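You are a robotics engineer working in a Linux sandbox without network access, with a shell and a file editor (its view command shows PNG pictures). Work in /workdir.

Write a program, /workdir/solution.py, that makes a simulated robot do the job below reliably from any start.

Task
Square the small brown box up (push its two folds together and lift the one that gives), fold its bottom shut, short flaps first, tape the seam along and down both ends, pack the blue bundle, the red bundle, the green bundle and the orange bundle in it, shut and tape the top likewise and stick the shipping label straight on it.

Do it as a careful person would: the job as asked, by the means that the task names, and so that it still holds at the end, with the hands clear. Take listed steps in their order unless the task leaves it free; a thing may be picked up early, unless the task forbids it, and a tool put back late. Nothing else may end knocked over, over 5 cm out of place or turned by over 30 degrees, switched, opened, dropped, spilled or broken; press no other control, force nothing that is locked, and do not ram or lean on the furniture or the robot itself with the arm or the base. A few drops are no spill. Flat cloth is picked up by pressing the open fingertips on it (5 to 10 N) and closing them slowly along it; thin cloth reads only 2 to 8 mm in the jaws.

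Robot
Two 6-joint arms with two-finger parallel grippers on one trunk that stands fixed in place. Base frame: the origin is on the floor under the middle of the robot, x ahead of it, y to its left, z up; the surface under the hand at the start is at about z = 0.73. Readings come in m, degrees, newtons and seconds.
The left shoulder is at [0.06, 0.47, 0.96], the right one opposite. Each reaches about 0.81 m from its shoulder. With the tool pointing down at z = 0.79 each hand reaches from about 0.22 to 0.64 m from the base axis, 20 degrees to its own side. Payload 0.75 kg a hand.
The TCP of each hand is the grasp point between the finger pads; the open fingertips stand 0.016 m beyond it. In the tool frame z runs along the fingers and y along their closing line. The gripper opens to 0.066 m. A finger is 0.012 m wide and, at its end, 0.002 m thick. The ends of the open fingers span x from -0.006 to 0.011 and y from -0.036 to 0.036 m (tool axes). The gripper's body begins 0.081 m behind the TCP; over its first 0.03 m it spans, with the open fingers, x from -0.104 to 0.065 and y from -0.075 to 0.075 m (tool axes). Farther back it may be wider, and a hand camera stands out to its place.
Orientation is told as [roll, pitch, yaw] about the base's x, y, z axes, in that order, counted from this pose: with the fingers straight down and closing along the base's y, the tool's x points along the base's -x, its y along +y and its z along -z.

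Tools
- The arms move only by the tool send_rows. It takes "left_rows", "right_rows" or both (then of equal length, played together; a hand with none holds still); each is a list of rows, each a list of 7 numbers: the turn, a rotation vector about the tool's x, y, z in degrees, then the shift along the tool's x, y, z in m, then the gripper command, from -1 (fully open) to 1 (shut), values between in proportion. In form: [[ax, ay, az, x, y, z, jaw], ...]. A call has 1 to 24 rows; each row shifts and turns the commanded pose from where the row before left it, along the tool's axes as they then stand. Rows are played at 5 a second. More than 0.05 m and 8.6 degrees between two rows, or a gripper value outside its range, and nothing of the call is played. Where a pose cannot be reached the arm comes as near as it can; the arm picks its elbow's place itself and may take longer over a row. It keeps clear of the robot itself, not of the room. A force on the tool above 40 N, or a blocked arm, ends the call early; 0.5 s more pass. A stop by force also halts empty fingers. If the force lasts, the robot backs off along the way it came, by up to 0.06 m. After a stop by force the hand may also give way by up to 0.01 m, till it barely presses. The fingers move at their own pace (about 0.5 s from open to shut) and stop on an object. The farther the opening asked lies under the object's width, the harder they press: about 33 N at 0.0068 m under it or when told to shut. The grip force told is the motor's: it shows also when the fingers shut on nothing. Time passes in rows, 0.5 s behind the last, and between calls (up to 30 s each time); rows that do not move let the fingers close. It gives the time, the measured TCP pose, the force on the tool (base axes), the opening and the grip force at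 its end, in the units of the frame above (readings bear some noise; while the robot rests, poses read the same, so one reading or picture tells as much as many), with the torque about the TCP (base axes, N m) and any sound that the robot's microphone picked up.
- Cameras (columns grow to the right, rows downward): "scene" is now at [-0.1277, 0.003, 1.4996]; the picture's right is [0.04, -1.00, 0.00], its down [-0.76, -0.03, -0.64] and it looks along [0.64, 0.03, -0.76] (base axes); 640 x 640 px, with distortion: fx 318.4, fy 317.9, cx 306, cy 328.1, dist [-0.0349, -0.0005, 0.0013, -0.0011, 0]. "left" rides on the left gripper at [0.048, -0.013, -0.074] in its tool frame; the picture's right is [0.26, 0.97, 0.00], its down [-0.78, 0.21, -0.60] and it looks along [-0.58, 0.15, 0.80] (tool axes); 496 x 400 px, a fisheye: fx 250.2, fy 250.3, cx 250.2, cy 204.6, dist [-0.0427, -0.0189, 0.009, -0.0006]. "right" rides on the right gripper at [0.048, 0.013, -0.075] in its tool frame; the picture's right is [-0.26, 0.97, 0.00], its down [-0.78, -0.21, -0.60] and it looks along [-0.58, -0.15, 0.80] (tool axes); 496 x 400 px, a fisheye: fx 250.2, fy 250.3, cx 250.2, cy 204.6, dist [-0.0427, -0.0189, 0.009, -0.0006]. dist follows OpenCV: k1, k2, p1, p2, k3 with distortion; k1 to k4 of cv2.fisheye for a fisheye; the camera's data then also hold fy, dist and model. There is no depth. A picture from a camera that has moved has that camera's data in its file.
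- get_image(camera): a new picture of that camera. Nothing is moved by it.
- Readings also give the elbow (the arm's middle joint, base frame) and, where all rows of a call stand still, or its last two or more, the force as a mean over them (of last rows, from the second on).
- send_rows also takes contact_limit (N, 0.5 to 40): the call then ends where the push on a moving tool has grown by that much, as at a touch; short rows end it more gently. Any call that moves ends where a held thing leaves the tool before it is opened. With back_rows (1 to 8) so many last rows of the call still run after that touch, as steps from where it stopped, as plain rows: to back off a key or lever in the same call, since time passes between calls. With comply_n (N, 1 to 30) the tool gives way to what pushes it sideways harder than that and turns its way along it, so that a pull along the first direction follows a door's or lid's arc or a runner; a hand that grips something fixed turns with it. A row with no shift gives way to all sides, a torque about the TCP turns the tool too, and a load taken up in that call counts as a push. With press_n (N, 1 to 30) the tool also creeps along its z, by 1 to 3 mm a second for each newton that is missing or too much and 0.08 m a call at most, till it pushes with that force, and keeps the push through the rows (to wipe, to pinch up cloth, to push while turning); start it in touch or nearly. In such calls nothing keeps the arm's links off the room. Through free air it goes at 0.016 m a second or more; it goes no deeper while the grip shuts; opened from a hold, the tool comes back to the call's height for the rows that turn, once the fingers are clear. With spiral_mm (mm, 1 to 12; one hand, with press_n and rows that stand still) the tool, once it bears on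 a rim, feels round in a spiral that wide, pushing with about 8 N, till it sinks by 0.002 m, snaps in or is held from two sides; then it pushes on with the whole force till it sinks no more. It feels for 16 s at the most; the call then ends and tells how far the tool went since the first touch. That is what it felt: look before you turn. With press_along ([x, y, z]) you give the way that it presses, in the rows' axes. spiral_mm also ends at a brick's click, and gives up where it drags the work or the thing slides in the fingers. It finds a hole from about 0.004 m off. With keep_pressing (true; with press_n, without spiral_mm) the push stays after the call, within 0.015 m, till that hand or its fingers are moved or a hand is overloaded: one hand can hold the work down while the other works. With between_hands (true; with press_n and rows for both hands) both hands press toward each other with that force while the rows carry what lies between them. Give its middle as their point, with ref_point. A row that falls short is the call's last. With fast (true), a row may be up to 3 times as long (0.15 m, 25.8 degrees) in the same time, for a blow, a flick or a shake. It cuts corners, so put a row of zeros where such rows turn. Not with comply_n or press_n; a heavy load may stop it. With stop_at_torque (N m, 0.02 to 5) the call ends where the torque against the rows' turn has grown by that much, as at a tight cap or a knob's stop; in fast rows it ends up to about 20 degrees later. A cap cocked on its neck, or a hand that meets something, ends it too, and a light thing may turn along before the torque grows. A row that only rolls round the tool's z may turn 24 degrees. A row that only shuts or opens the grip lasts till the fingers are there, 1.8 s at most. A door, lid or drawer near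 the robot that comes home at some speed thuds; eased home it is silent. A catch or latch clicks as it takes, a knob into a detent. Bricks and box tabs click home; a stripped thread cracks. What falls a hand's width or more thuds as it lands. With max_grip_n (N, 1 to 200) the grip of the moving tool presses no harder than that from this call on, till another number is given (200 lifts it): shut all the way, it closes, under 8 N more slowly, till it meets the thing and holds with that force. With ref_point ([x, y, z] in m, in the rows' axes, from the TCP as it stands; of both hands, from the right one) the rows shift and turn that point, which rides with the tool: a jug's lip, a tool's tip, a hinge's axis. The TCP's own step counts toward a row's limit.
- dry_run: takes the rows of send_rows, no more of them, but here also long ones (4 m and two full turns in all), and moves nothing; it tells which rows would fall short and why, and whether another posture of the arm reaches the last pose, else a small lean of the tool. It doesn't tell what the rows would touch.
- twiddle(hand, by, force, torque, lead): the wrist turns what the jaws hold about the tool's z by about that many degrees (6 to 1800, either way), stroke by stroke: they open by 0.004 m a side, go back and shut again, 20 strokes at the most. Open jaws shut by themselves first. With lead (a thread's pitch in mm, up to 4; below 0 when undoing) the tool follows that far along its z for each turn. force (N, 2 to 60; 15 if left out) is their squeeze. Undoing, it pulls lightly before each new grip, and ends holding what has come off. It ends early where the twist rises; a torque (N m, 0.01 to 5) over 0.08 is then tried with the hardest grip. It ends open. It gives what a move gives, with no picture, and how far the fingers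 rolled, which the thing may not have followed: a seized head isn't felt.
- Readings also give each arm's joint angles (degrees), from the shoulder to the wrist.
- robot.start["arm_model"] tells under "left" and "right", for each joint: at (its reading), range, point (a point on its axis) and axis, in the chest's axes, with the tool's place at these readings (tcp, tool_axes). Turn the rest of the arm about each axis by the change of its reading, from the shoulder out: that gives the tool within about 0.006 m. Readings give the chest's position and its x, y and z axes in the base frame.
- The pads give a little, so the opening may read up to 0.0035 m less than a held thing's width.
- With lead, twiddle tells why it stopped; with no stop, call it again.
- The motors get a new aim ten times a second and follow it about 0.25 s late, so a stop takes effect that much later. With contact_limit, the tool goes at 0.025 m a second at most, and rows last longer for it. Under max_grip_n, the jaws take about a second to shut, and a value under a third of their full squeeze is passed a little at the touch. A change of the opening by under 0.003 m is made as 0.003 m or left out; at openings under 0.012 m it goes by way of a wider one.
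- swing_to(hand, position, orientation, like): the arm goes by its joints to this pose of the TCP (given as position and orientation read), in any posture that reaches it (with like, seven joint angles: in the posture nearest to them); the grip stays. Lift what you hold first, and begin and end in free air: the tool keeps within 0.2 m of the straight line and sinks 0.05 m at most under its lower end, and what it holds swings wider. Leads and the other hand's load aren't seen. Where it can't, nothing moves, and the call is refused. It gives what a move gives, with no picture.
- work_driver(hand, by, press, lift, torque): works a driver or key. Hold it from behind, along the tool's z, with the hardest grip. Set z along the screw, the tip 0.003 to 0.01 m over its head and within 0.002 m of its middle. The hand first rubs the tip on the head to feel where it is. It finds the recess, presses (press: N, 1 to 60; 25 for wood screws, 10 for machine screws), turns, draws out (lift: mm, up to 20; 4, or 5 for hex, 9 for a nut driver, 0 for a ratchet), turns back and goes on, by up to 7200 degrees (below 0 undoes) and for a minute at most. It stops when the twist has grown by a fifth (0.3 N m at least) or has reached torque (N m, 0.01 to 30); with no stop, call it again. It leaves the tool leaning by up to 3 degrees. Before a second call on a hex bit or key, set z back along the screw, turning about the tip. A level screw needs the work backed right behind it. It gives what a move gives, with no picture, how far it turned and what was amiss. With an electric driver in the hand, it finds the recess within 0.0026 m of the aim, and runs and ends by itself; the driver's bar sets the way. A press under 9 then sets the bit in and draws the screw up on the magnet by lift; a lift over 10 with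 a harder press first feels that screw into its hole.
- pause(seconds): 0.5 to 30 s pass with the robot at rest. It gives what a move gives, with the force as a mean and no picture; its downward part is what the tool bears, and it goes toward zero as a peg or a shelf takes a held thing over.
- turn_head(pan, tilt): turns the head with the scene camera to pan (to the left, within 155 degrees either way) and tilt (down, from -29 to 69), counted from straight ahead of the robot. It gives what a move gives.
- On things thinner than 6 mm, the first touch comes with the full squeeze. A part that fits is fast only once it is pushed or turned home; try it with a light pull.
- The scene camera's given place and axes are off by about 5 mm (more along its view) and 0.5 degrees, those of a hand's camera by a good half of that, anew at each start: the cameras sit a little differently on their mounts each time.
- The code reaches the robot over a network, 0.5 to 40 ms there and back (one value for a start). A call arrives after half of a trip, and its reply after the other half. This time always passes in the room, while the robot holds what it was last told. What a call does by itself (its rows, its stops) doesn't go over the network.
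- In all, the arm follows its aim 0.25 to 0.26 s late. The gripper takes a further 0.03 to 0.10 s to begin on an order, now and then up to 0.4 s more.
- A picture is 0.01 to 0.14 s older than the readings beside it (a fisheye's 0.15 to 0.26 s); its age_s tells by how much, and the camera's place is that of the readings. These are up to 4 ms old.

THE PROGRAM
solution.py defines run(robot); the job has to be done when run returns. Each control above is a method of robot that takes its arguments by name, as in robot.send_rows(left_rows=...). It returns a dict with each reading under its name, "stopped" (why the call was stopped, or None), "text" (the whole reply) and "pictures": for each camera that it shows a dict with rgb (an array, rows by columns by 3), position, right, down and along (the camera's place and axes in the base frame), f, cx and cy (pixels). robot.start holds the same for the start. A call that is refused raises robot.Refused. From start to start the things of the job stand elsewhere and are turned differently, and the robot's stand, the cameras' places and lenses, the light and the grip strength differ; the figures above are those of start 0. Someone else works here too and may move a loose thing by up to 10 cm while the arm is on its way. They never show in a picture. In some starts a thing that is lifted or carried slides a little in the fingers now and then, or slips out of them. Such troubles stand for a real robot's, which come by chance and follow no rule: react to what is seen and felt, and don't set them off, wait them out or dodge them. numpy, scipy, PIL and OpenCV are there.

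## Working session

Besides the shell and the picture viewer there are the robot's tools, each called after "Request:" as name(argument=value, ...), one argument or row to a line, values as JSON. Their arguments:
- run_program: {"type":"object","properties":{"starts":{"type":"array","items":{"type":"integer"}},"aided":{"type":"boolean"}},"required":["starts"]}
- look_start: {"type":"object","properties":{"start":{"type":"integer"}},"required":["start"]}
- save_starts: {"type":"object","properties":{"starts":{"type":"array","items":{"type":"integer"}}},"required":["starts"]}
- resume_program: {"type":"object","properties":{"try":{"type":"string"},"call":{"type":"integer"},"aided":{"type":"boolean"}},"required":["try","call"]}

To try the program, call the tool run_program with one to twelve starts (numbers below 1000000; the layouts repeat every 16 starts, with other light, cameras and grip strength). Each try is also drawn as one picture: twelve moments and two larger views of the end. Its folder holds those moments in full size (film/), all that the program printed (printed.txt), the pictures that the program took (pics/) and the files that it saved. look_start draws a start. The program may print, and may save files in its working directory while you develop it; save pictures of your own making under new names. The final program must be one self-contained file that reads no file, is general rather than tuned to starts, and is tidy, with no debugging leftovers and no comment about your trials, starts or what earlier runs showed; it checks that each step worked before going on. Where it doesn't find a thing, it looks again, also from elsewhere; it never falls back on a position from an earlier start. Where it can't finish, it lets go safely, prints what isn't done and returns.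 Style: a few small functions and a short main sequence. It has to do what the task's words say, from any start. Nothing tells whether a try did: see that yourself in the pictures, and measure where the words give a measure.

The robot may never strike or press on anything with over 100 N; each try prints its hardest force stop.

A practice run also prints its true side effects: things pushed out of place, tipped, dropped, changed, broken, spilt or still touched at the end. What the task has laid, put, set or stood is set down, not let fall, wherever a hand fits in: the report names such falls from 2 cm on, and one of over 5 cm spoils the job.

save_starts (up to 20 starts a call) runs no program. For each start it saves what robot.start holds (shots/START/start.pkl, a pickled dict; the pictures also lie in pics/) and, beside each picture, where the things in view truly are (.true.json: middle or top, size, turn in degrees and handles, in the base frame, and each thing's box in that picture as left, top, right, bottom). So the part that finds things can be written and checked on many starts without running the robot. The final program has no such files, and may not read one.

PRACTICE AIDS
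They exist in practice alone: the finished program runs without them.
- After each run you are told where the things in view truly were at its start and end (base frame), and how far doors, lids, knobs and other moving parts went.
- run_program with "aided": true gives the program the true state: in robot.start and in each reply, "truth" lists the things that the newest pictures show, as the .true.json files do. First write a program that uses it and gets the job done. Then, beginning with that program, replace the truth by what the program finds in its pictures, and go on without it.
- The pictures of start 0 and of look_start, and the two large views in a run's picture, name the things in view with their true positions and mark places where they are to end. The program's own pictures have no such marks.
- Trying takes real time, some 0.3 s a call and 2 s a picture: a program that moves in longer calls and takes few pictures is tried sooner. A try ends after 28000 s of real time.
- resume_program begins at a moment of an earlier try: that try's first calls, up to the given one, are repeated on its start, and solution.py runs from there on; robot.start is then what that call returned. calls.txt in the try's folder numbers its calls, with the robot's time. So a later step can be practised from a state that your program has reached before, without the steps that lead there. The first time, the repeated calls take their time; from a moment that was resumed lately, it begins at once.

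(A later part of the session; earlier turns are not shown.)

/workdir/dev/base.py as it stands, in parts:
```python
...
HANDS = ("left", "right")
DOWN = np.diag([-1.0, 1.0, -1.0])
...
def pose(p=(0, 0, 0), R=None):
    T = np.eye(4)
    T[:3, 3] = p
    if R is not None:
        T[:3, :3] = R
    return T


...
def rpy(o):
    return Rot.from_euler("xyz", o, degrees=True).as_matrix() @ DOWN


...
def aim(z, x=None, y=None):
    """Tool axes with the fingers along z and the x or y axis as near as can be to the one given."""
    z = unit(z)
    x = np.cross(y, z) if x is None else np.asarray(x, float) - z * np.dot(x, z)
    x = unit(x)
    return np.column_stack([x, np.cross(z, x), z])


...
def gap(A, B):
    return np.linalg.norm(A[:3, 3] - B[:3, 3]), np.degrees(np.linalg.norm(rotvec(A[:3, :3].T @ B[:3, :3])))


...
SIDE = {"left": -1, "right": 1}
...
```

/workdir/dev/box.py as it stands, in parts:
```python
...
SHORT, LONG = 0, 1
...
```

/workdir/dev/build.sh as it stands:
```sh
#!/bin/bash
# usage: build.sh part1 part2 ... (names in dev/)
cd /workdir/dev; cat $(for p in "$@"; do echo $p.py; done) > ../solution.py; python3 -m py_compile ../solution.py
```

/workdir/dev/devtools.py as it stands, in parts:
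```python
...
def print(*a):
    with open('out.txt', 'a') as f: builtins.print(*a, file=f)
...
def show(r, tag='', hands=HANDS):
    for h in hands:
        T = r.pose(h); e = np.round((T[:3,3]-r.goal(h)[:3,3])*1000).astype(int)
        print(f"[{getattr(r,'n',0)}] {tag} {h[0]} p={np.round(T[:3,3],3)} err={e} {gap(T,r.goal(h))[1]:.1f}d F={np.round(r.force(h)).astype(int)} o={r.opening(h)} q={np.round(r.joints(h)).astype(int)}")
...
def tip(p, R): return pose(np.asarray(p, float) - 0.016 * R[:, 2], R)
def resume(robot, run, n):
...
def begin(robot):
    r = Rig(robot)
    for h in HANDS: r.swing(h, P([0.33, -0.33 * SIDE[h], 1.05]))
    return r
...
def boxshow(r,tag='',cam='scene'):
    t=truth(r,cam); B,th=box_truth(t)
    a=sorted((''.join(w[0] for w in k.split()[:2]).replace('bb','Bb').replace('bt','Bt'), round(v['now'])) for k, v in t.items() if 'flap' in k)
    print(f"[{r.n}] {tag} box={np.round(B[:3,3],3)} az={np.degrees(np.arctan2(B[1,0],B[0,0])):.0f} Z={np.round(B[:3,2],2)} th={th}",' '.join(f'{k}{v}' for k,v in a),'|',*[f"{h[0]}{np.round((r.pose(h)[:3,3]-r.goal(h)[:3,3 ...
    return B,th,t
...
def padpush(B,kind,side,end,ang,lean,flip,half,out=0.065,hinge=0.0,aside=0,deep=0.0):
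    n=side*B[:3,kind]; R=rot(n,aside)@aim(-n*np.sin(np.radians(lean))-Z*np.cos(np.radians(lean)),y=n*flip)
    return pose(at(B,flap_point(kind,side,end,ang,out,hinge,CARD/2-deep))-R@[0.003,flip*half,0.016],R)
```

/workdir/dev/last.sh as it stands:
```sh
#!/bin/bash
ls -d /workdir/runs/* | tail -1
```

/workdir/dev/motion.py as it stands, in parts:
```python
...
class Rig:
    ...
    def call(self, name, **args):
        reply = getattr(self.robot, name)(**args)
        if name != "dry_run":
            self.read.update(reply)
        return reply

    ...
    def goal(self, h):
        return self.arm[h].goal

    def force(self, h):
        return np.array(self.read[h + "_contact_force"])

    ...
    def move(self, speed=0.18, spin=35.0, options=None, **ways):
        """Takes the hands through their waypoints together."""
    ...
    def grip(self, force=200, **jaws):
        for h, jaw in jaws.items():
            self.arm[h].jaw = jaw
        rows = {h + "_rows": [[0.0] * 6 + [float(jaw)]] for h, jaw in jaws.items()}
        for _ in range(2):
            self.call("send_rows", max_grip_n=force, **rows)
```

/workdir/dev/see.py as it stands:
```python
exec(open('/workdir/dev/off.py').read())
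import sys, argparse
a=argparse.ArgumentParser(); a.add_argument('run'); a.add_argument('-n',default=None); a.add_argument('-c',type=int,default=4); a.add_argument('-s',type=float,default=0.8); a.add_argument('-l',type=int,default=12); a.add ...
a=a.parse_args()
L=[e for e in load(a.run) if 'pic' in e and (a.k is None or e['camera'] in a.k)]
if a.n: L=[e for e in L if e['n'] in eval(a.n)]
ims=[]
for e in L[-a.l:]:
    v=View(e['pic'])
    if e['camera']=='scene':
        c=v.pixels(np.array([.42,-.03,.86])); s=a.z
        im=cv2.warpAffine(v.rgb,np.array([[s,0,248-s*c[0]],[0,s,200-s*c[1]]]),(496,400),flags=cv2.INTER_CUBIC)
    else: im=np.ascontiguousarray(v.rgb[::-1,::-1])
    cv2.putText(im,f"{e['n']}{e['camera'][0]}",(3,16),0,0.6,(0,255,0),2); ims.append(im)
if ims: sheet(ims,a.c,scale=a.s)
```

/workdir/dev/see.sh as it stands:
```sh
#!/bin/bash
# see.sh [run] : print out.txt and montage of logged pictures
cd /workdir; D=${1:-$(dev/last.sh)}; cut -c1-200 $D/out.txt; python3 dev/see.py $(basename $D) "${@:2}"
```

View /tmp/m.png

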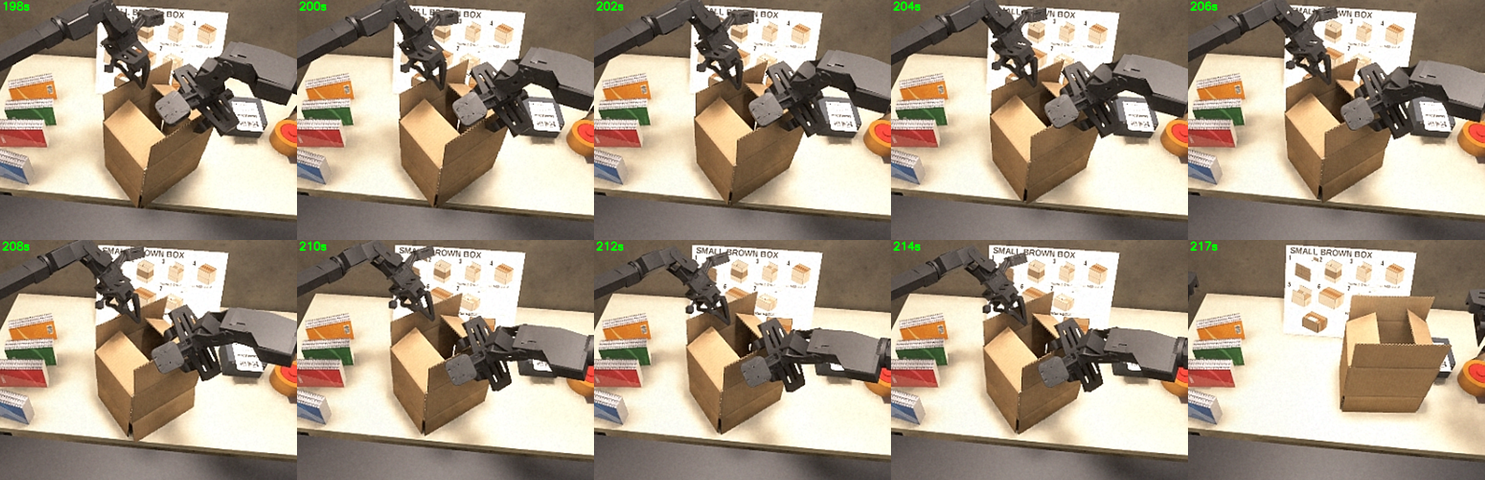

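```bash
cd /workdir
cat > dev/e14.py <<'E'
def run(robot):
    r = begin(robot); r.grip(left=1,right=1)
    def drag(R,p,z,press,tag):
        r.move(right=tip([*p,z+0.02],R)); r.move(speed=0.04,right=tip([*p,z-press],R))
        out=[]
        for dy in (0.03,-0.03,0.03):
            r.move(speed=0.04,right=tip([p[0],p[1]+dy,z-press],R)); out.append((np.round(r.force('right')).astype(int),np.round((r.pose('right')[:3,3]-r.goal('right')[:3,3])*1000).astype(int)))
        print(tag,p,press,*out); r.move(right=tip([*p,z+0.02],R))
    r.move(left=tip([0.44,0.06,0.78],DOWN)); r.move(speed=0.04,left=tip([0.44,0.06,0.742-0.028],DOWN)); show(r)
    for R,tag in ((DOWN,'down'),(rpy([0,-48,0]),'pitch'),(rpy([45,0,0]),'roll')):
        drag(R,(0.43,-0.15),0.743,-0.012,tag)
        for x in (0.43,0.515): drag(R,(x,-0.15),0.743,0.005,tag)
    boxshow(r)
E
dev/build.sh base motion box devtools e14; python3 dev/fake.py 15 2>&1| tail -5
```

```text
dry ok: calls 61 time 92
```

Request:
run_program(
  starts=[15],
  aided=true,
)

```text
start 15: the program ran to its end; ended at 94 s after 61 calls; force stops 0; side effects: ship left is still touched; picture: runs/035_start15/film.png
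truly, at the start (base frame, m): small brown box middle [0.446, 0.022, 0.732], turned -90.0 degrees; blue bundle middle [0.291, 0.351, 0.78], turned -101.0 degrees; small brown box inside top [0.391, 0.022, 0.816], turned -90.0 degrees; red bundle middle [0.411, 0.281, 0.78], turned -86.0 degrees; green bundle middle [0.484, 0.33, 0.78], turned -79.0 degrees; orange bundle middle [0.586, 0.354, 0.78], turned 112.0 degrees; shipping label middle [0.521, -0.34, 0.805], turned -90.0 degrees; small brown box left bottom flap middle [0.347, 0.05, 0.739], turned to 0.0 degrees (shut 90.0, open 0.0); small brown box front bottom flap middle [0.343, 0.022, 0.732], turned to 0.0 degrees (shut 90.0, open 0.0); small brown box left wall middle [0.446, 0.05, 0.739], turned to 2.0 degrees (shut 90.0, open 0.0); small brown box back bottom flap middle [0.343, -0.142, 0.741], turned to 0.0 degrees (shut 90.0, open 0.0); small brown box back wall middle [0.446, -0.142, 0.741], turned to 178.0 degrees (shut 90.0, open 0.0); small brown box left top flap middle [0.545, 0.05, 0.739], turned to 0.0 degrees (shut 90.0, open 0.0); small brown box front top flap middle [0.549, 0.022, 0.732], turned to 0.0 degrees (shut 90.0, open 0.0); small brown box back top flap middle [0.549, -0.142, 0.741], turned to 0.0 degrees (shut 90.0, open 0.0); leaflet middle [0.735, -0.06, 0.863], turned -90.0 degrees
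truly, at the end (base frame, m): small brown box middle [0.46, 0.014, 0.732], turned -88.0 degrees; blue bundle middle [0.291, 0.351, 0.78], turned -101.0 degrees; small brown box inside top [0.405, 0.012, 0.816], turned -88.0 degrees; red bundle middle [0.411, 0.281, 0.78], turned -86.0 degrees; green bundle middle [0.484, 0.33, 0.78], turned -79.0 degrees; orange bundle middle [0.586, 0.354, 0.78], turned 112.0 degrees; shipping label middle [0.519, -0.343, 0.805], turned -88.0 degrees; small brown box left wall middle [0.459, 0.041, 0.738], turned to 2.0 degrees (shut 90.0, open 0.0); small brown box back wall middle [0.465, -0.151, 0.741], turned to 178.0 degrees (shut 90.0, open 0.0); small brown box back top flap middle [0.567, -0.148, 0.741], turned to 0.4 degrees (shut 90.0, open 0.0); small brown box left bottom flap middle [0.361, 0.039, 0.738], turned to 0.0 degrees (shut 90.0, open 0.0); small brown box left top flap middle [0.558, 0.044, 0.738], turned to 0.0 degrees (shut 90.0, open 0.0); small brown box front bottom flap middle [0.357, 0.011, 0.732], turned to 0.0 degrees (shut 90.0, open 0.0); small brown box front top flap middle [0.563, 0.017, 0.732], turned to 0.0 degrees (shut 90.0, open 0.0); small brown box back bottom flap middle [0.362, -0.154, 0.741], turned to 0.0 degrees (shut 90.0, open 0.0); label feeder middle [0.545, -0.343, 0.767], turned -88.0 degrees
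truly, parts that move: small brown box left bottom flap turns from 90 (shut) to 0 (open) degrees: 0 at the start, 0 to 0 on the way, 0 at the end; small brown box front bottom flap turns from 90 (shut) to 0 (open) degrees: 0 at the start, 0 to 0 on the way, 0 at the end; small brown box left wall turns from 90 (shut) to 0 (open) degrees: 2 at the start, 2 to 2 on the way, 2 at the end; small brown box back bottom flap turns from 90 (shut) to 0 (open) degrees: 0 at the start, 0 to 0 on the way, 0 at the end; small brown box back wall turns from 90 (shut) to 0 (open) degrees: 178 at the start, 178 to 178 on the way, 178 at the end; small brown box left top flap turns from 90 (shut) to 0 (open) degrees: 0 at the start, 0 to 0 on the way, 0 at the end; small brown box front top flap turns from 90 (shut) to 0 (open) degrees: 0 at the start, 0 to 0 on the way, 0 at the end; small brown box back top flap turns from 90 (shut) to 0 (open) degrees: 0 at the start, 0 to 0.4 on the way, 0.4 at the end
```

```bash
cd /workdir; sed 's/array//g' $(dev/last.sh)/out.txt
```

```text
[6]  l p=[0.445 0.053 0.754] err=[ 5 -7 24] 1.6d F=[-9 11 23] o=0.0 q=[47 58 55  0 66 47]
[6]  r p=[ 0.329 -0.331  1.05 ] err=[-1 -1  0] 0.3d F=[4 3 1] o=0.0 q=[ 27 -11 104   0  87  27]
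down (0.43, -0.15) -0.012 (([-6, -7,  2]), ([ 0, -1,  2])) (([ 7,  7, -4]), ([0, 0, 0])) (([-7, -7,  3]), ([ 0,  0, -1]))
down (0.43, -0.15) 0.005 (([ -6, -12,   9]), ([ 10, -12,   5])) (([6, 8, 0]), ([-1,  9,  6])) (([ -6, -14,  11]), ([ 12, -16,   5]))
down (0.515, -0.15) 0.005 (([ -8, -10,   8]), ([ 12, -13,   5])) (([10, 10, -2]), ([-2,  9,  5])) (([ -8, -11,   4]), ([ 11, -13,   5]))
pitch (0.43, -0.15) -0.012 (([-3, -6,  4]), ([-1,  0,  0])) (([ 2,  6, -5]), ([ 0,  1, -1])) (([-2, -4,  4]), ([-1,  1,  0]))
pitch (0.43, -0.15) 0.005 (([-2, -5,  7]), ([3, 4, 7])) (([2, 4, 0]), ([3, 5, 7])) (([-2, -6,  8]), ([3, 4, 7]))
pitch (0.515, -0.15) 0.005 (([-4, -6,  7]), ([4, 4, 8])) (([ 6,  5, -3]), ([5, 1, 7])) (([-2, -5,  8]), ([4, 3, 8]))
roll (0.43, -0.15) -0.012 (([-4, -4,  4]), ([-1,  1, -1])) (([ 5,  2, -5]), ([ 0,  1, -1])) (([-5, -4,  4]), ([0, 0, 0]))
roll (0.43, -0.15) 0.005 (([-4, -3,  6]), ([ 5, -1,  5])) (([ 5,  4, -2]), ([0, 5, 4])) (([-5, -5,  7]), ([ 6, -2,  5]))
roll (0.515, -0.15) 0.005 (([-8, -9,  9]), ([  8, -10,   6])) (([ 7, 12, -5]), ([-13,  26,   7])) (([-7, -7,  6]), ([ 10, -13,   6]))
[61]  box=[ 0.462 -0.069  0.816] az=92 Z=[1.   0.03 0.  ] th=2.0 Bb0 Bt0 fb0 ft0 lb0 lt0 | l[11 -9 24] r[-1 -1  0]
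```

```bash
cd /workdir
cat > dev/e17.py <<'E'
def run(robot):
    r = resume(robot,'033',188)
    B,th,t=boxshow(r); B=pose([*B[:2,3],0.873],aim(-Z,x=B[:3,0]))
    K={}
    for h in HANDS:
        s=-SIDE[h]; flip=np.sign(r.goal(h)[:3,1]@B[:3,0])*s
        K[h]=(s,flip,min((0,10,-10,20,-20),key=lambda k:gap(r.goal(h),padpush(B,SHORT,s,-1,125,30,flip,0.0215,aside=k*s))[1]))
    def go(*steps):
        r.move(speed=0.08,**{h:[padpush(B,SHORT,s,-1,a,l,flip,0.0215,aside=k*s) for a,l in steps] for h,(s,flip,k) in K.items()}); boxshow(r,str(steps[-1]))
    up=[(110,35),(90,40),(70,38),(50,35)]
    r.call('pause',seconds=15); go(*up)
    for i in range(2): go(*up[::-1],(125,30)); go(*up)
    go(*up[::-1],(125,25),(140,15)); go((155,5)); go((140,15),(125,25),*up)
E
dev/build.sh base motion box devtools e17; python3 dev/fake.py 033 188 2>&1| tail -5
```

```text
dry ok: calls 18 time 29
```

Request:
resume_program(
  try="033_start15",
  call=188,
  aided=true,
)

```text
start 15: the program ran to its end; ended at 178 s after 18 calls; force stops 0; side effects: none; picture: runs/036_start15/film.png
truly, at the start (base frame, m): small brown box middle [0.446, 0.022, 0.732], turned -90.0 degrees; blue bundle middle [0.291, 0.351, 0.78], turned -101.0 degrees; small brown box inside top [0.391, 0.022, 0.816], turned -90.0 degrees; red bundle middle [0.411, 0.281, 0.78], turned -86.0 degrees; green bundle middle [0.484, 0.33, 0.78], turned -79.0 degrees; orange bundle middle [0.586, 0.354, 0.78], turned 112.0 degrees; shipping label middle [0.521, -0.34, 0.805], turned -90.0 degrees; small brown box left bottom flap middle [0.347, 0.05, 0.739], turned to 0.0 degrees (shut 90.0, open 0.0); small brown box front bottom flap middle [0.343, 0.022, 0.732], turned to 0.0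 degrees (shut 90.0, open 0.0); small brown box left wall middle [0.446, 0.05, 0.739], turned to 2.0 degrees (shut 90.0, open 0.0); small brown box back bottom flap middle [0.343, -0.142, 0.741], turned to 0.0 degrees (shut 90.0, open 0.0); small brown box back wall middle [0.446, -0.142, 0.741], turned to 178.0 degrees (shut 90.0, open 0.0); small brown box left top flap middle [0.545, 0.05, 0.739], turned to 0.0 degrees (shut 90.0, open 0.0); small brown box front top flap middle [0.549, 0.022, 0.732], turned to 0.0 degrees (shut 90.0, open 0.0); small brown box back top flap middle [0.549, -0.142, 0.741], turned to 0.0 degrees (shut 90.0, open 0.0); leaflet middle [0.735, -0.06, 0.863], turned -90.0 degrees
truly, at the end (base frame, m): small brown box middle [0.298, -0.12, 0.874], turned -47.0 degrees; blue bundle middle [0.291, 0.351, 0.78], turned -101.0 degrees; small brown box inside top [0.36, -0.063, 0.929], turned -47.0 degrees; red bundle middle [0.401, 0.338, 0.78], turned -85.0 degrees; green bundle middle [0.484, 0.33, 0.78], turned -79.0 degrees; orange bundle middle [0.586, 0.354, 0.78], turned 112.0 degrees; shipping label middle [0.521, -0.34, 0.805], turned -90.0 degrees; small brown box left bottom flap middle [0.312, -0.011, 0.937], turned to 81.5 degrees (shut 90.0, open 0.0); small brown box right bottom flap middle [0.407, -0.115, 0.937], turned to 81.4 degrees (shut 90.0, open 0.0); small brown box back bottom flap middle [0.421, -0.006, 0.977], turned to 1.4 degrees (shut 90.0, open 0.0); small brown box front bottom flap middle [0.297, -0.121, 0.977], turned to -1.4 degrees (shut 90.0, open 0.0); small brown box left wall middle [0.284, 0.02, 0.874], turned to 90.3 degrees (shut 90.0, open 0.0); small brown box right wall middle [0.436, -0.145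, 0.874], turned to 90.3 degrees (shut 90.0, open 0.0); small brown box back wall middle [0.421, -0.005, 0.874], turned to 89.7 degrees (shut 90.0, open 0.0); small brown box left top flap middle [0.284, 0.02, 0.775], turned to 0.0 degrees (shut 90.0, open 0.0); small brown box right top flap middle [0.436, -0.145, 0.775], turned to -0.0 degrees (shut 90.0, open 0.0)
truly, parts that move: small brown box left bottom flap turns from 90 (shut) to 0 (open) degrees: 0 at the start, 0 to 151.4 on the way, 81.5 at the end; small brown box front bottom flap turns from 90 (shut) to 0 (open) degrees: 0 at the start, -4 to 0.9 on the way, -1.4 at the end; small brown box left wall turns from 90 (shut) to 0 (open) degrees: 2 at the start, 2 to 91.2 on the way, 90.3 at the end; small brown box back bottom flap turns from 90 (shut) to 0 (open) degrees: 0 at the start, -3.7 to 5.2 on the way, 1.4 at the end; small brown box back wall turns from 90 (shut) to 0 (open) degrees: 178 at the start, 88.8 to 178 on the way, 89.7 at the end; small brown box left top flap turns from 90 (shut) to 0 (open) degrees: 0 at the start, 0 to 0 on the way, 0 at the end; small brown box front top flap turns from 90 (shut) to 0 (open) degrees: 0 at the start, 0 to 0 on the way, 0 at the end; small brown box back top flap turns from 90 (shut) to 0 (open) degrees: 0 at the start, 0 to 0 on the way, 0 at the end
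```

```bash
cd /workdir; dev/see.sh "" -l 5 -s 0.6 -c 5
```

```text
[189]  box=[ 0.361 -0.055  0.874] az=132 Z=[ 0.  0. -1.] th=87.5 Bb-2 fb-2 lb122 lt0 rb118 rt0 | l[ 5 -1  9] r[ 7  3 15]
[192] (50, 35) box=[ 0.358 -0.057  0.874] az=132 Z=[-0. -0. -1.] th=87.7 Bb-1 fb-2 lb73 lt0 rb71 rt0 | l[-1  0  0] r[0 1 1]
[194] (125, 30) box=[ 0.36  -0.056  0.874] az=132 Z=[ 0.  0. -1.] th=87.6 Bb-1 fb-2 lb121 lt0 rb120 rt0 | l[3 0 9] r[ 6  2 14]
[196] (50, 35) box=[ 0.358 -0.057  0.874] az=131 Z=[ 0. -0. -1.] th=87.7 Bb-1 fb-2 lb73 lt0 rb72 rt0 | l[-1 -1  1] r[1 0 0]
[198] (125, 30) box=[ 0.358 -0.056  0.874] az=132 Z=[-0. -0. -1.] th=87.6 Bb-1 fb-2 lb120 lt0 rb122 rt0 | l[ 3 -2 10] r[ 6  1 12]
[200] (50, 35) box=[ 0.357 -0.057  0.874] az=131 Z=[-0. -0. -1.] th=87.7 Bb-1 fb-2 lb73 lt0 rb72 rt0 | l[-1 -1  2] r[-2  0  0]
[202] (140, 15) box=[ 0.358 -0.055  0.874] az=132 Z=[ 0.  0. -1.] th=88.2 Bb3 fb-1 lb132 lt0 rb142 rt0 | l[ 4 -2 12] r[ 9 -2 17]
[204] (155, 5) box=[ 0.361 -0.06   0.874] az=133 Z=[-0.  0. -1.] th=91.2 Bb5 fb-1 lb151 lt0 rb150 rt0 | l[ 4 -1 15] r[ 8  0 21]
[206] (50, 35) box=[ 0.36  -0.062  0.874] az=133 Z=[ 0.  0. -1.] th=90.3 Bb1 fb-1 lb82 lt0 rb81 rt0 | l[-2  0 -1] r[-2  0  1]
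```

```bash
cd /workdir; ls; ls dev; ls runs | tail -20
```

```text
__pycache__
dev
pics
runs
shots
solution.py
start0
base.py
box.py
build.sh
cam.py
crop.py
devtools.py
e10.py
e11.py
e12.py
e13.py
e14.py
e15.py
e16.py
e17.py
e2.py
e3.py
e4.py
e5.py
e6.py
e7.py
e8.py
e9.py
explore1.py
fake.py
last.sh
layouts.py
mont.py
motion.py
off.py
see.py
see.sh
t_kin.py
turn_ok.py
017_start15
018_start2
019_start2
020_start2
021_start2
022_start2
023_start2
024_start2
025_start15
026_start15
027_start15
028_start15
029_start15
030_start15
031_start15
032_start15
033_start15
034_start15
035_start15
036_start15
```

```bash
cd /workdir/dev; cat base.py motion.py box.py
```

```text
import numpy as np
import cv2
from scipy.spatial.transform import Rotation as Rot

HANDS = ("left", "right")
DOWN = np.diag([-1.0, 1.0, -1.0])
X, Y, Z = np.eye(3)


def unit(v):
    v = np.asarray(v, float)
    return v / np.linalg.norm(v)


def rot(axis, deg):
    return Rot.from_rotvec(unit(axis) * np.radians(deg)).as_matrix()


def pose(p=(0, 0, 0), R=None):
    T = np.eye(4)
    T[:3, 3] = p
    if R is not None:
        T[:3, :3] = R
    return T


def inv(T):
    return pose(-T[:3, :3].T @ T[:3, 3], T[:3, :3].T)


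def at(T, p):
    return np.asarray(p, float) @ T[:3, :3].T + T[:3, 3]


def shifted(T, d):
    return pose(T[:3, 3] + d, T[:3, :3])


def rpy(o):
    return Rot.from_euler("xyz", o, degrees=True).as_matrix() @ DOWN


def angles(R):
    return Rot.from_matrix(R @ DOWN).as_euler("xyz", degrees=True)


def rotvec(R):
    return Rot.from_matrix(R).as_rotvec()


def aim(z, x=None, y=None):
    """Tool axes with the fingers along z and the x or y axis as near as can be to the one given."""
    z = unit(z)
    x = np.cross(y, z) if x is None else np.asarray(x, float) - z * np.dot(x, z)
    x = unit(x)
    return np.column_stack([x, np.cross(z, x), z])


def blend(A, B, s):
    turn = Rot.from_rotvec(s * rotvec(A[:3, :3].T @ B[:3, :3])).as_matrix()
    return pose(A[:3, 3] + s * (B[:3, 3] - A[:3, 3]), A[:3, :3] @ turn)


def gap(A, B):
    return np.linalg.norm(A[:3, 3] - B[:3, 3]), np.degrees(np.linalg.norm(rotvec(A[:3, :3].T @ B[:3, :3])))


UPPER, FORE, HAND_LENGTH, KINK = np.hypot(0.3, 0.06), 0.3, 0.2, np.degrees(np.arctan2(0.06, 0.3))
LIMITS = np.array([[-175, 175], [-104, 70], [20, 178], [-175, 175], [-105, 126], [-175, 175]], float)
SIDE = {"left": -1, "right": 1}


def shoulder(h):
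    return np.array([0.06, -0.47 * SIDE[h], 0.96])


def links(h, q):
    """Points and axes of the six joints, and the tool's pose, at these joint angles."""
    s = SIDE[h]
    R1 = rot(Z, s * q[0])
    R2 = R1 @ rot(Y, q[1])
    elbow = shoulder(h) + R2 @ [0.06, 0, 0.3]
    R3 = R2 @ rot(Y, q[2])
    wrist = elbow + FORE * R3[:, 2]
    R4 = R3 @ rot(Z, s * q[3])
    R5 = R4 @ rot(Y, q[4])
    R6 = R5 @ rot(Z, s * q[5])
    points = np.array([shoulder(h), shoulder(h), elbow, wrist, wrist, wrist])
    axes = np.array([s * Z, R1[:, 1], R1[:, 1], s * R3[:, 2], R4[:, 1], s * R5[:, 2]])
    return points, axes, pose(wrist + HAND_LENGTH * R6[:, 2], R6)


def postures(h, T):
    """Joint angles with the elbow up that put the tool at T: the two ways of the wrist."""
    s = SIDE[h]
    w = T[:3, 3] - HAND_LENGTH * T[:3, 2] - shoulder(h)
    d = np.linalg.norm(w)
    c = (d * d - UPPER ** 2 - FORE ** 2) / (2 * UPPER * FORE)
    if abs(c) >= 1:
        return []
    bend = np.arccos(c)
    lean = np.arctan2(np.hypot(w[0], w[1]), w[2]) - np.arctan2(FORE * np.sin(bend), UPPER + FORE * c)
    q1, q2, q3 = np.degrees(np.arctan2(w[1], w[0])), np.degrees(lean) - KINK, np.degrees(bend) + KINK
    M = (rot(Z, q1) @ rot(Y, q2 + q3)).T @ T[:3, :3]
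    a, b, g = np.degrees([np.arctan2(M[1, 2], M[0, 2]), np.arccos(np.clip(M[2, 2], -1, 1)), np.arctan2(M[2, 1], -M[2, 0])])
    return [np.array([s * q1, q2, q3, wrap(s * (a + k)), sign * b, wrap(s * (g + k))]) for k, sign in ((0, 1), (180, -1))]


def wrap(deg, period=360.0):
    return (deg + period / 2) % period - period / 2


class Failed(Exception):
    """A step that could not be done."""


def weight(h, q):
    """The moment of the arm's own weight about each joint, in units of its own."""
    points, axes, T = links(h, q)
    masses = ((0.9, points[2], 1), (1.0, points[3], 2), (1.2, points[3] + 0.1 * T[:3, 2], 5))
    return sum(m * np.einsum("ij,ij->i", np.cross(c - points, -Z), axes) * (np.arange(6) <= last) for m, c, last in masses)


def lag(h, q, way):
    """How far each joint comes to rest behind its command, after moving this way."""
    g = weight(h, q)
    return way * np.array([0.3, 0.08 + 0.55 * abs(g[1]), 0.46, 0.17, 0.14, 0.28]) - g * [0, 1.03, 0.85, 4.2, 3.5, 0]


def along(way, s):
    i = min(int(s), len(way) - 2)
    return blend(way[i], way[i + 1], s - i)


def branch(h, way, near=None):
    """The degrees left to the joints' limits along a way, and the posture to begin it in."""
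    path = [along(way, s) for s in np.linspace(0, len(way) - 1, 6 * len(way) - 5)] if len(way) > 1 else way
    found = [postures(h, T) for T in path]
    if not all(found):
        return -99.0, None
    ranked = []
    for first in found[0]:
        qs = [first]
        for options in found[1:]:
            qs.append(min((qs[-1] + wrap(q - qs[-1]) for q in options), key=lambda q: np.abs(q - qs[-1]).sum()))
        room = np.minimum(qs - LIMITS[:, 0], LIMITS[:, 1] - qs).min()
        ranked.append((min(room, 12) - (0 if near is None else np.abs(first - near).sum() / 500), room, first))
    return max(ranked, key=lambda b: b[0])[1:]


class Arm:
    def __init__(self, name):
        self.name = name
        self.jaw = -1.0
        self.way, self.trim, self.offset = np.zeros(6), np.zeros(6), np.zeros(6)
        self.q = self.goal = self.told = None

    def true(self, q):
        return links(self.name, q + self.offset)[2]

    def solve(self, T, near):
        found = postures(self.name, T)
        if not found:
            raise Failed(f"the {self.name} hand does not reach {np.round(T[:3, 3], 3)}")
        return min((q - self.offset for q in found), key=lambda q: np.abs(q - near).sum())

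    def follow(self, path):
        qs = [self.q]
        for T in path:
            qs.append(self.solve(T, qs[-1]))
        return np.array(qs[1:])

    def row(self, T):
        """The row that takes the tool to T, with the joints' lag allowed for."""
        q = self.solve(T, self.q)
        self.way = np.clip(self.way + (q - self.q) / 0.2, -1, 1)
        told = links(self.name, q + lag(self.name, q, self.way) + self.trim)[2]
        step = inv(self.told) @ told
        self.q, self.goal, self.told = q, T, told
        return [*map(float, np.degrees(rotvec(step[:3, :3]))), *map(float, step[:3, 3]), float(self.jaw)]


class Rig:
    """The robot with what its hands were last told."""

    def __init__(self, robot):
        self.robot = robot
        self.read = dict(robot.start)
        self.arm = {h: Arm(h) for h in HANDS}

    def call(self, name, **args):
        reply = getattr(self.robot, name)(**args)
        if name != "dry_run":
            self.read.update(reply)
        return reply

    def reading(self, h):
        return pose(self.read[h + "_position"], rpy(self.read[h + "_orientation"]))

    def joints(self, h):
        coarse = np.delete(self.read[h + "_joint angles"], 2)
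        fine = [q for q in postures(h, self.reading(h)) if np.abs(q - coarse).max() < 0.5]
        return fine[0] if fine else coarse

    def pose(self, h):
        return self.arm[h].true(self.joints(h))

    def goal(self, h):
        return self.arm[h].goal

    def force(self, h):
        return np.array(self.read[h + "_contact_force"])

    def opening(self, h):
        return self.read[h + "_opening"]

    def picture(self, camera):
        return self.call("get_image", camera=camera)["pictures"][camera]

    def swing(self, h, T, near=None):
        """Goes to T by the joints, through free air; this also makes the commanded pose known."""
        arm = self.arm[h]
        q = arm.solve(T, self.joints(h) if near is None else near)
        arm.way, arm.trim = np.clip((q - self.joints(h)) / 2, -1, 1), np.zeros(6)
        arm.q, arm.goal, arm.told = q, T, links(h, q + lag(h, q, arm.way))[2]
        return self.call("swing_to", hand=h, position=arm.told[:3, 3].tolist(), orientation=angles(arm.told[:3, :3]).tolist(),
                         like=np.insert(q, 2, 0).tolist())["stopped"]

    def enter(self, h, way):
        """Swings to the first pose of a way, in the posture that can follow all of it."""
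        room, q = branch(h, way, self.joints(h))
        if room < 0:
            raise Failed(f"the {h} arm cannot follow its way")
        return self.swing(h, way[0], q)

    def play(self, paths, **options):
        """Sends one row for each pose of the paths; tells why it stopped, if it did."""
        count = max(len(p) for p in paths.values())
        for first in range(0, count, 24):
            args, line = {}, {}
            for h, path in paths.items():
                arm, args[h + "_rows"] = self.arm[h], []
                line[h] = [arm.told]
                for i in range(first, min(first + 24, count)):
                    args[h + "_rows"].append(arm.row(path[min(i, len(path) - 1)]))
                    line[h].append(arm.told)
            reply = self.call("send_rows", **args, **options)
            stopped = reply["stopped"] or ("out of reach" if "out of reach" in reply["text"] else None)
            if stopped:
                for h in paths:
                    self.halted(h, line[h] if "row's line" in stopped else None)
                return stopped
        return None

    def halted(self, h, line):
        arm, q = self.arm[h], self.joints(h)
        now = links(h, q + lag(h, q, 0))[2]
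        if line:
            marks = [blend(A, B, s) for A, B in zip(line, line[1:]) for s in np.linspace(0, 1, 40)]
            now = min(marks, key=lambda T: np.dot(gap(T, now), [1, 0.001]))
        arm.q, arm.goal, arm.told = self.joints(h), self.pose(h), now

    def move(self, speed=0.18, spin=35.0, options=None, **ways):
        """Takes the hands through their waypoints together."""
        ways = {h: [self.goal(h)] + (list(w) if isinstance(w, list) else [w]) for h, w in ways.items()}
        legs = max(len(w) for w in ways.values()) - 1
        ways = {h: w + [w[-1]] * (legs + 1 - len(w)) for h, w in ways.items()}
        marks = np.linspace(0, legs, legs * max(1, 24 // legs) + 1)
        cost = np.full(len(marks) - 1, 1e-6)
        for h, w in ways.items():
            path = [along(w, s) for s in marks]
            turns = np.abs(np.diff(self.arm[h].follow(path), axis=0)).max(axis=1)
            cost = np.max([cost, turns / 60, *(np.array([gap(A, B) for A, B in zip(path, path[1:])]) / [speed, spin]).T], axis=0)
        clock = np.concatenate([[0], np.cumsum(cost)])
        where = np.interp(np.linspace(0, clock[-1], int(np.ceil(clock[-1] * 5)) + 1)[1:], clock, marks)
        return self.play({h: [along(w, s) for s in where] for h, w in ways.items()}, **(options or {}))

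    def settle(self, *hands, within=0.0015, tries=3):
        """Trims the joints till the hands, in free air, rest at their goals."""
        for _ in range(tries):
            off = [h for h in hands if np.dot(gap(self.pose(h), self.goal(h)), [1, 0.001]) > within]
            if not off:
                return
            for h in off:
                arm = self.arm[h]
                miss = arm.q - self.joints(h)
                arm.way = np.where(np.abs(miss) > 0.12, np.clip(arm.way + np.sign(miss), -1, 1), arm.way)
                arm.trim = np.clip(arm.trim + 0.8 * miss, -3, 3)
            self.play({h: [self.goal(h)] for h in off})

    def grip(self, force=200, **jaws):
        for h, jaw in jaws.items():
            self.arm[h].jaw = jaw
        rows = {h + "_rows": [[0.0] * 6 + [float(jaw)]] for h, jaw in jaws.items()}
        for _ in range(2):
            self.call("send_rows", max_grip_n=force, **rows)


TABLE, CARD, FLAP = 0.73, 0.0035, 0.082
HALF = np.array([0.11, 0.0825, 0.061])
SHORT, LONG = 0, 1


def flap_point(kind, side, end, angle, out, along_hinge=0.0, lift=CARD / 2):
    """A point of a flap's outer face in the box's frame, this far out from its hinge."""
    a, n = np.radians(angle), side * np.eye(3)[kind]
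    hinge = n * (HALF[kind] + CARD / 2) + end * Z * (0.061 if kind == LONG else 0.057) + along_hinge * np.eye(3)[1 - kind]
    return hinge + out * (end * Z * np.cos(a) - n * np.sin(a)) + lift * (n * np.cos(a) + end * Z * np.sin(a))


def tip(p, R):
    return pose(np.asarray(p, float) - 0.016 * R[:, 2], R)
```

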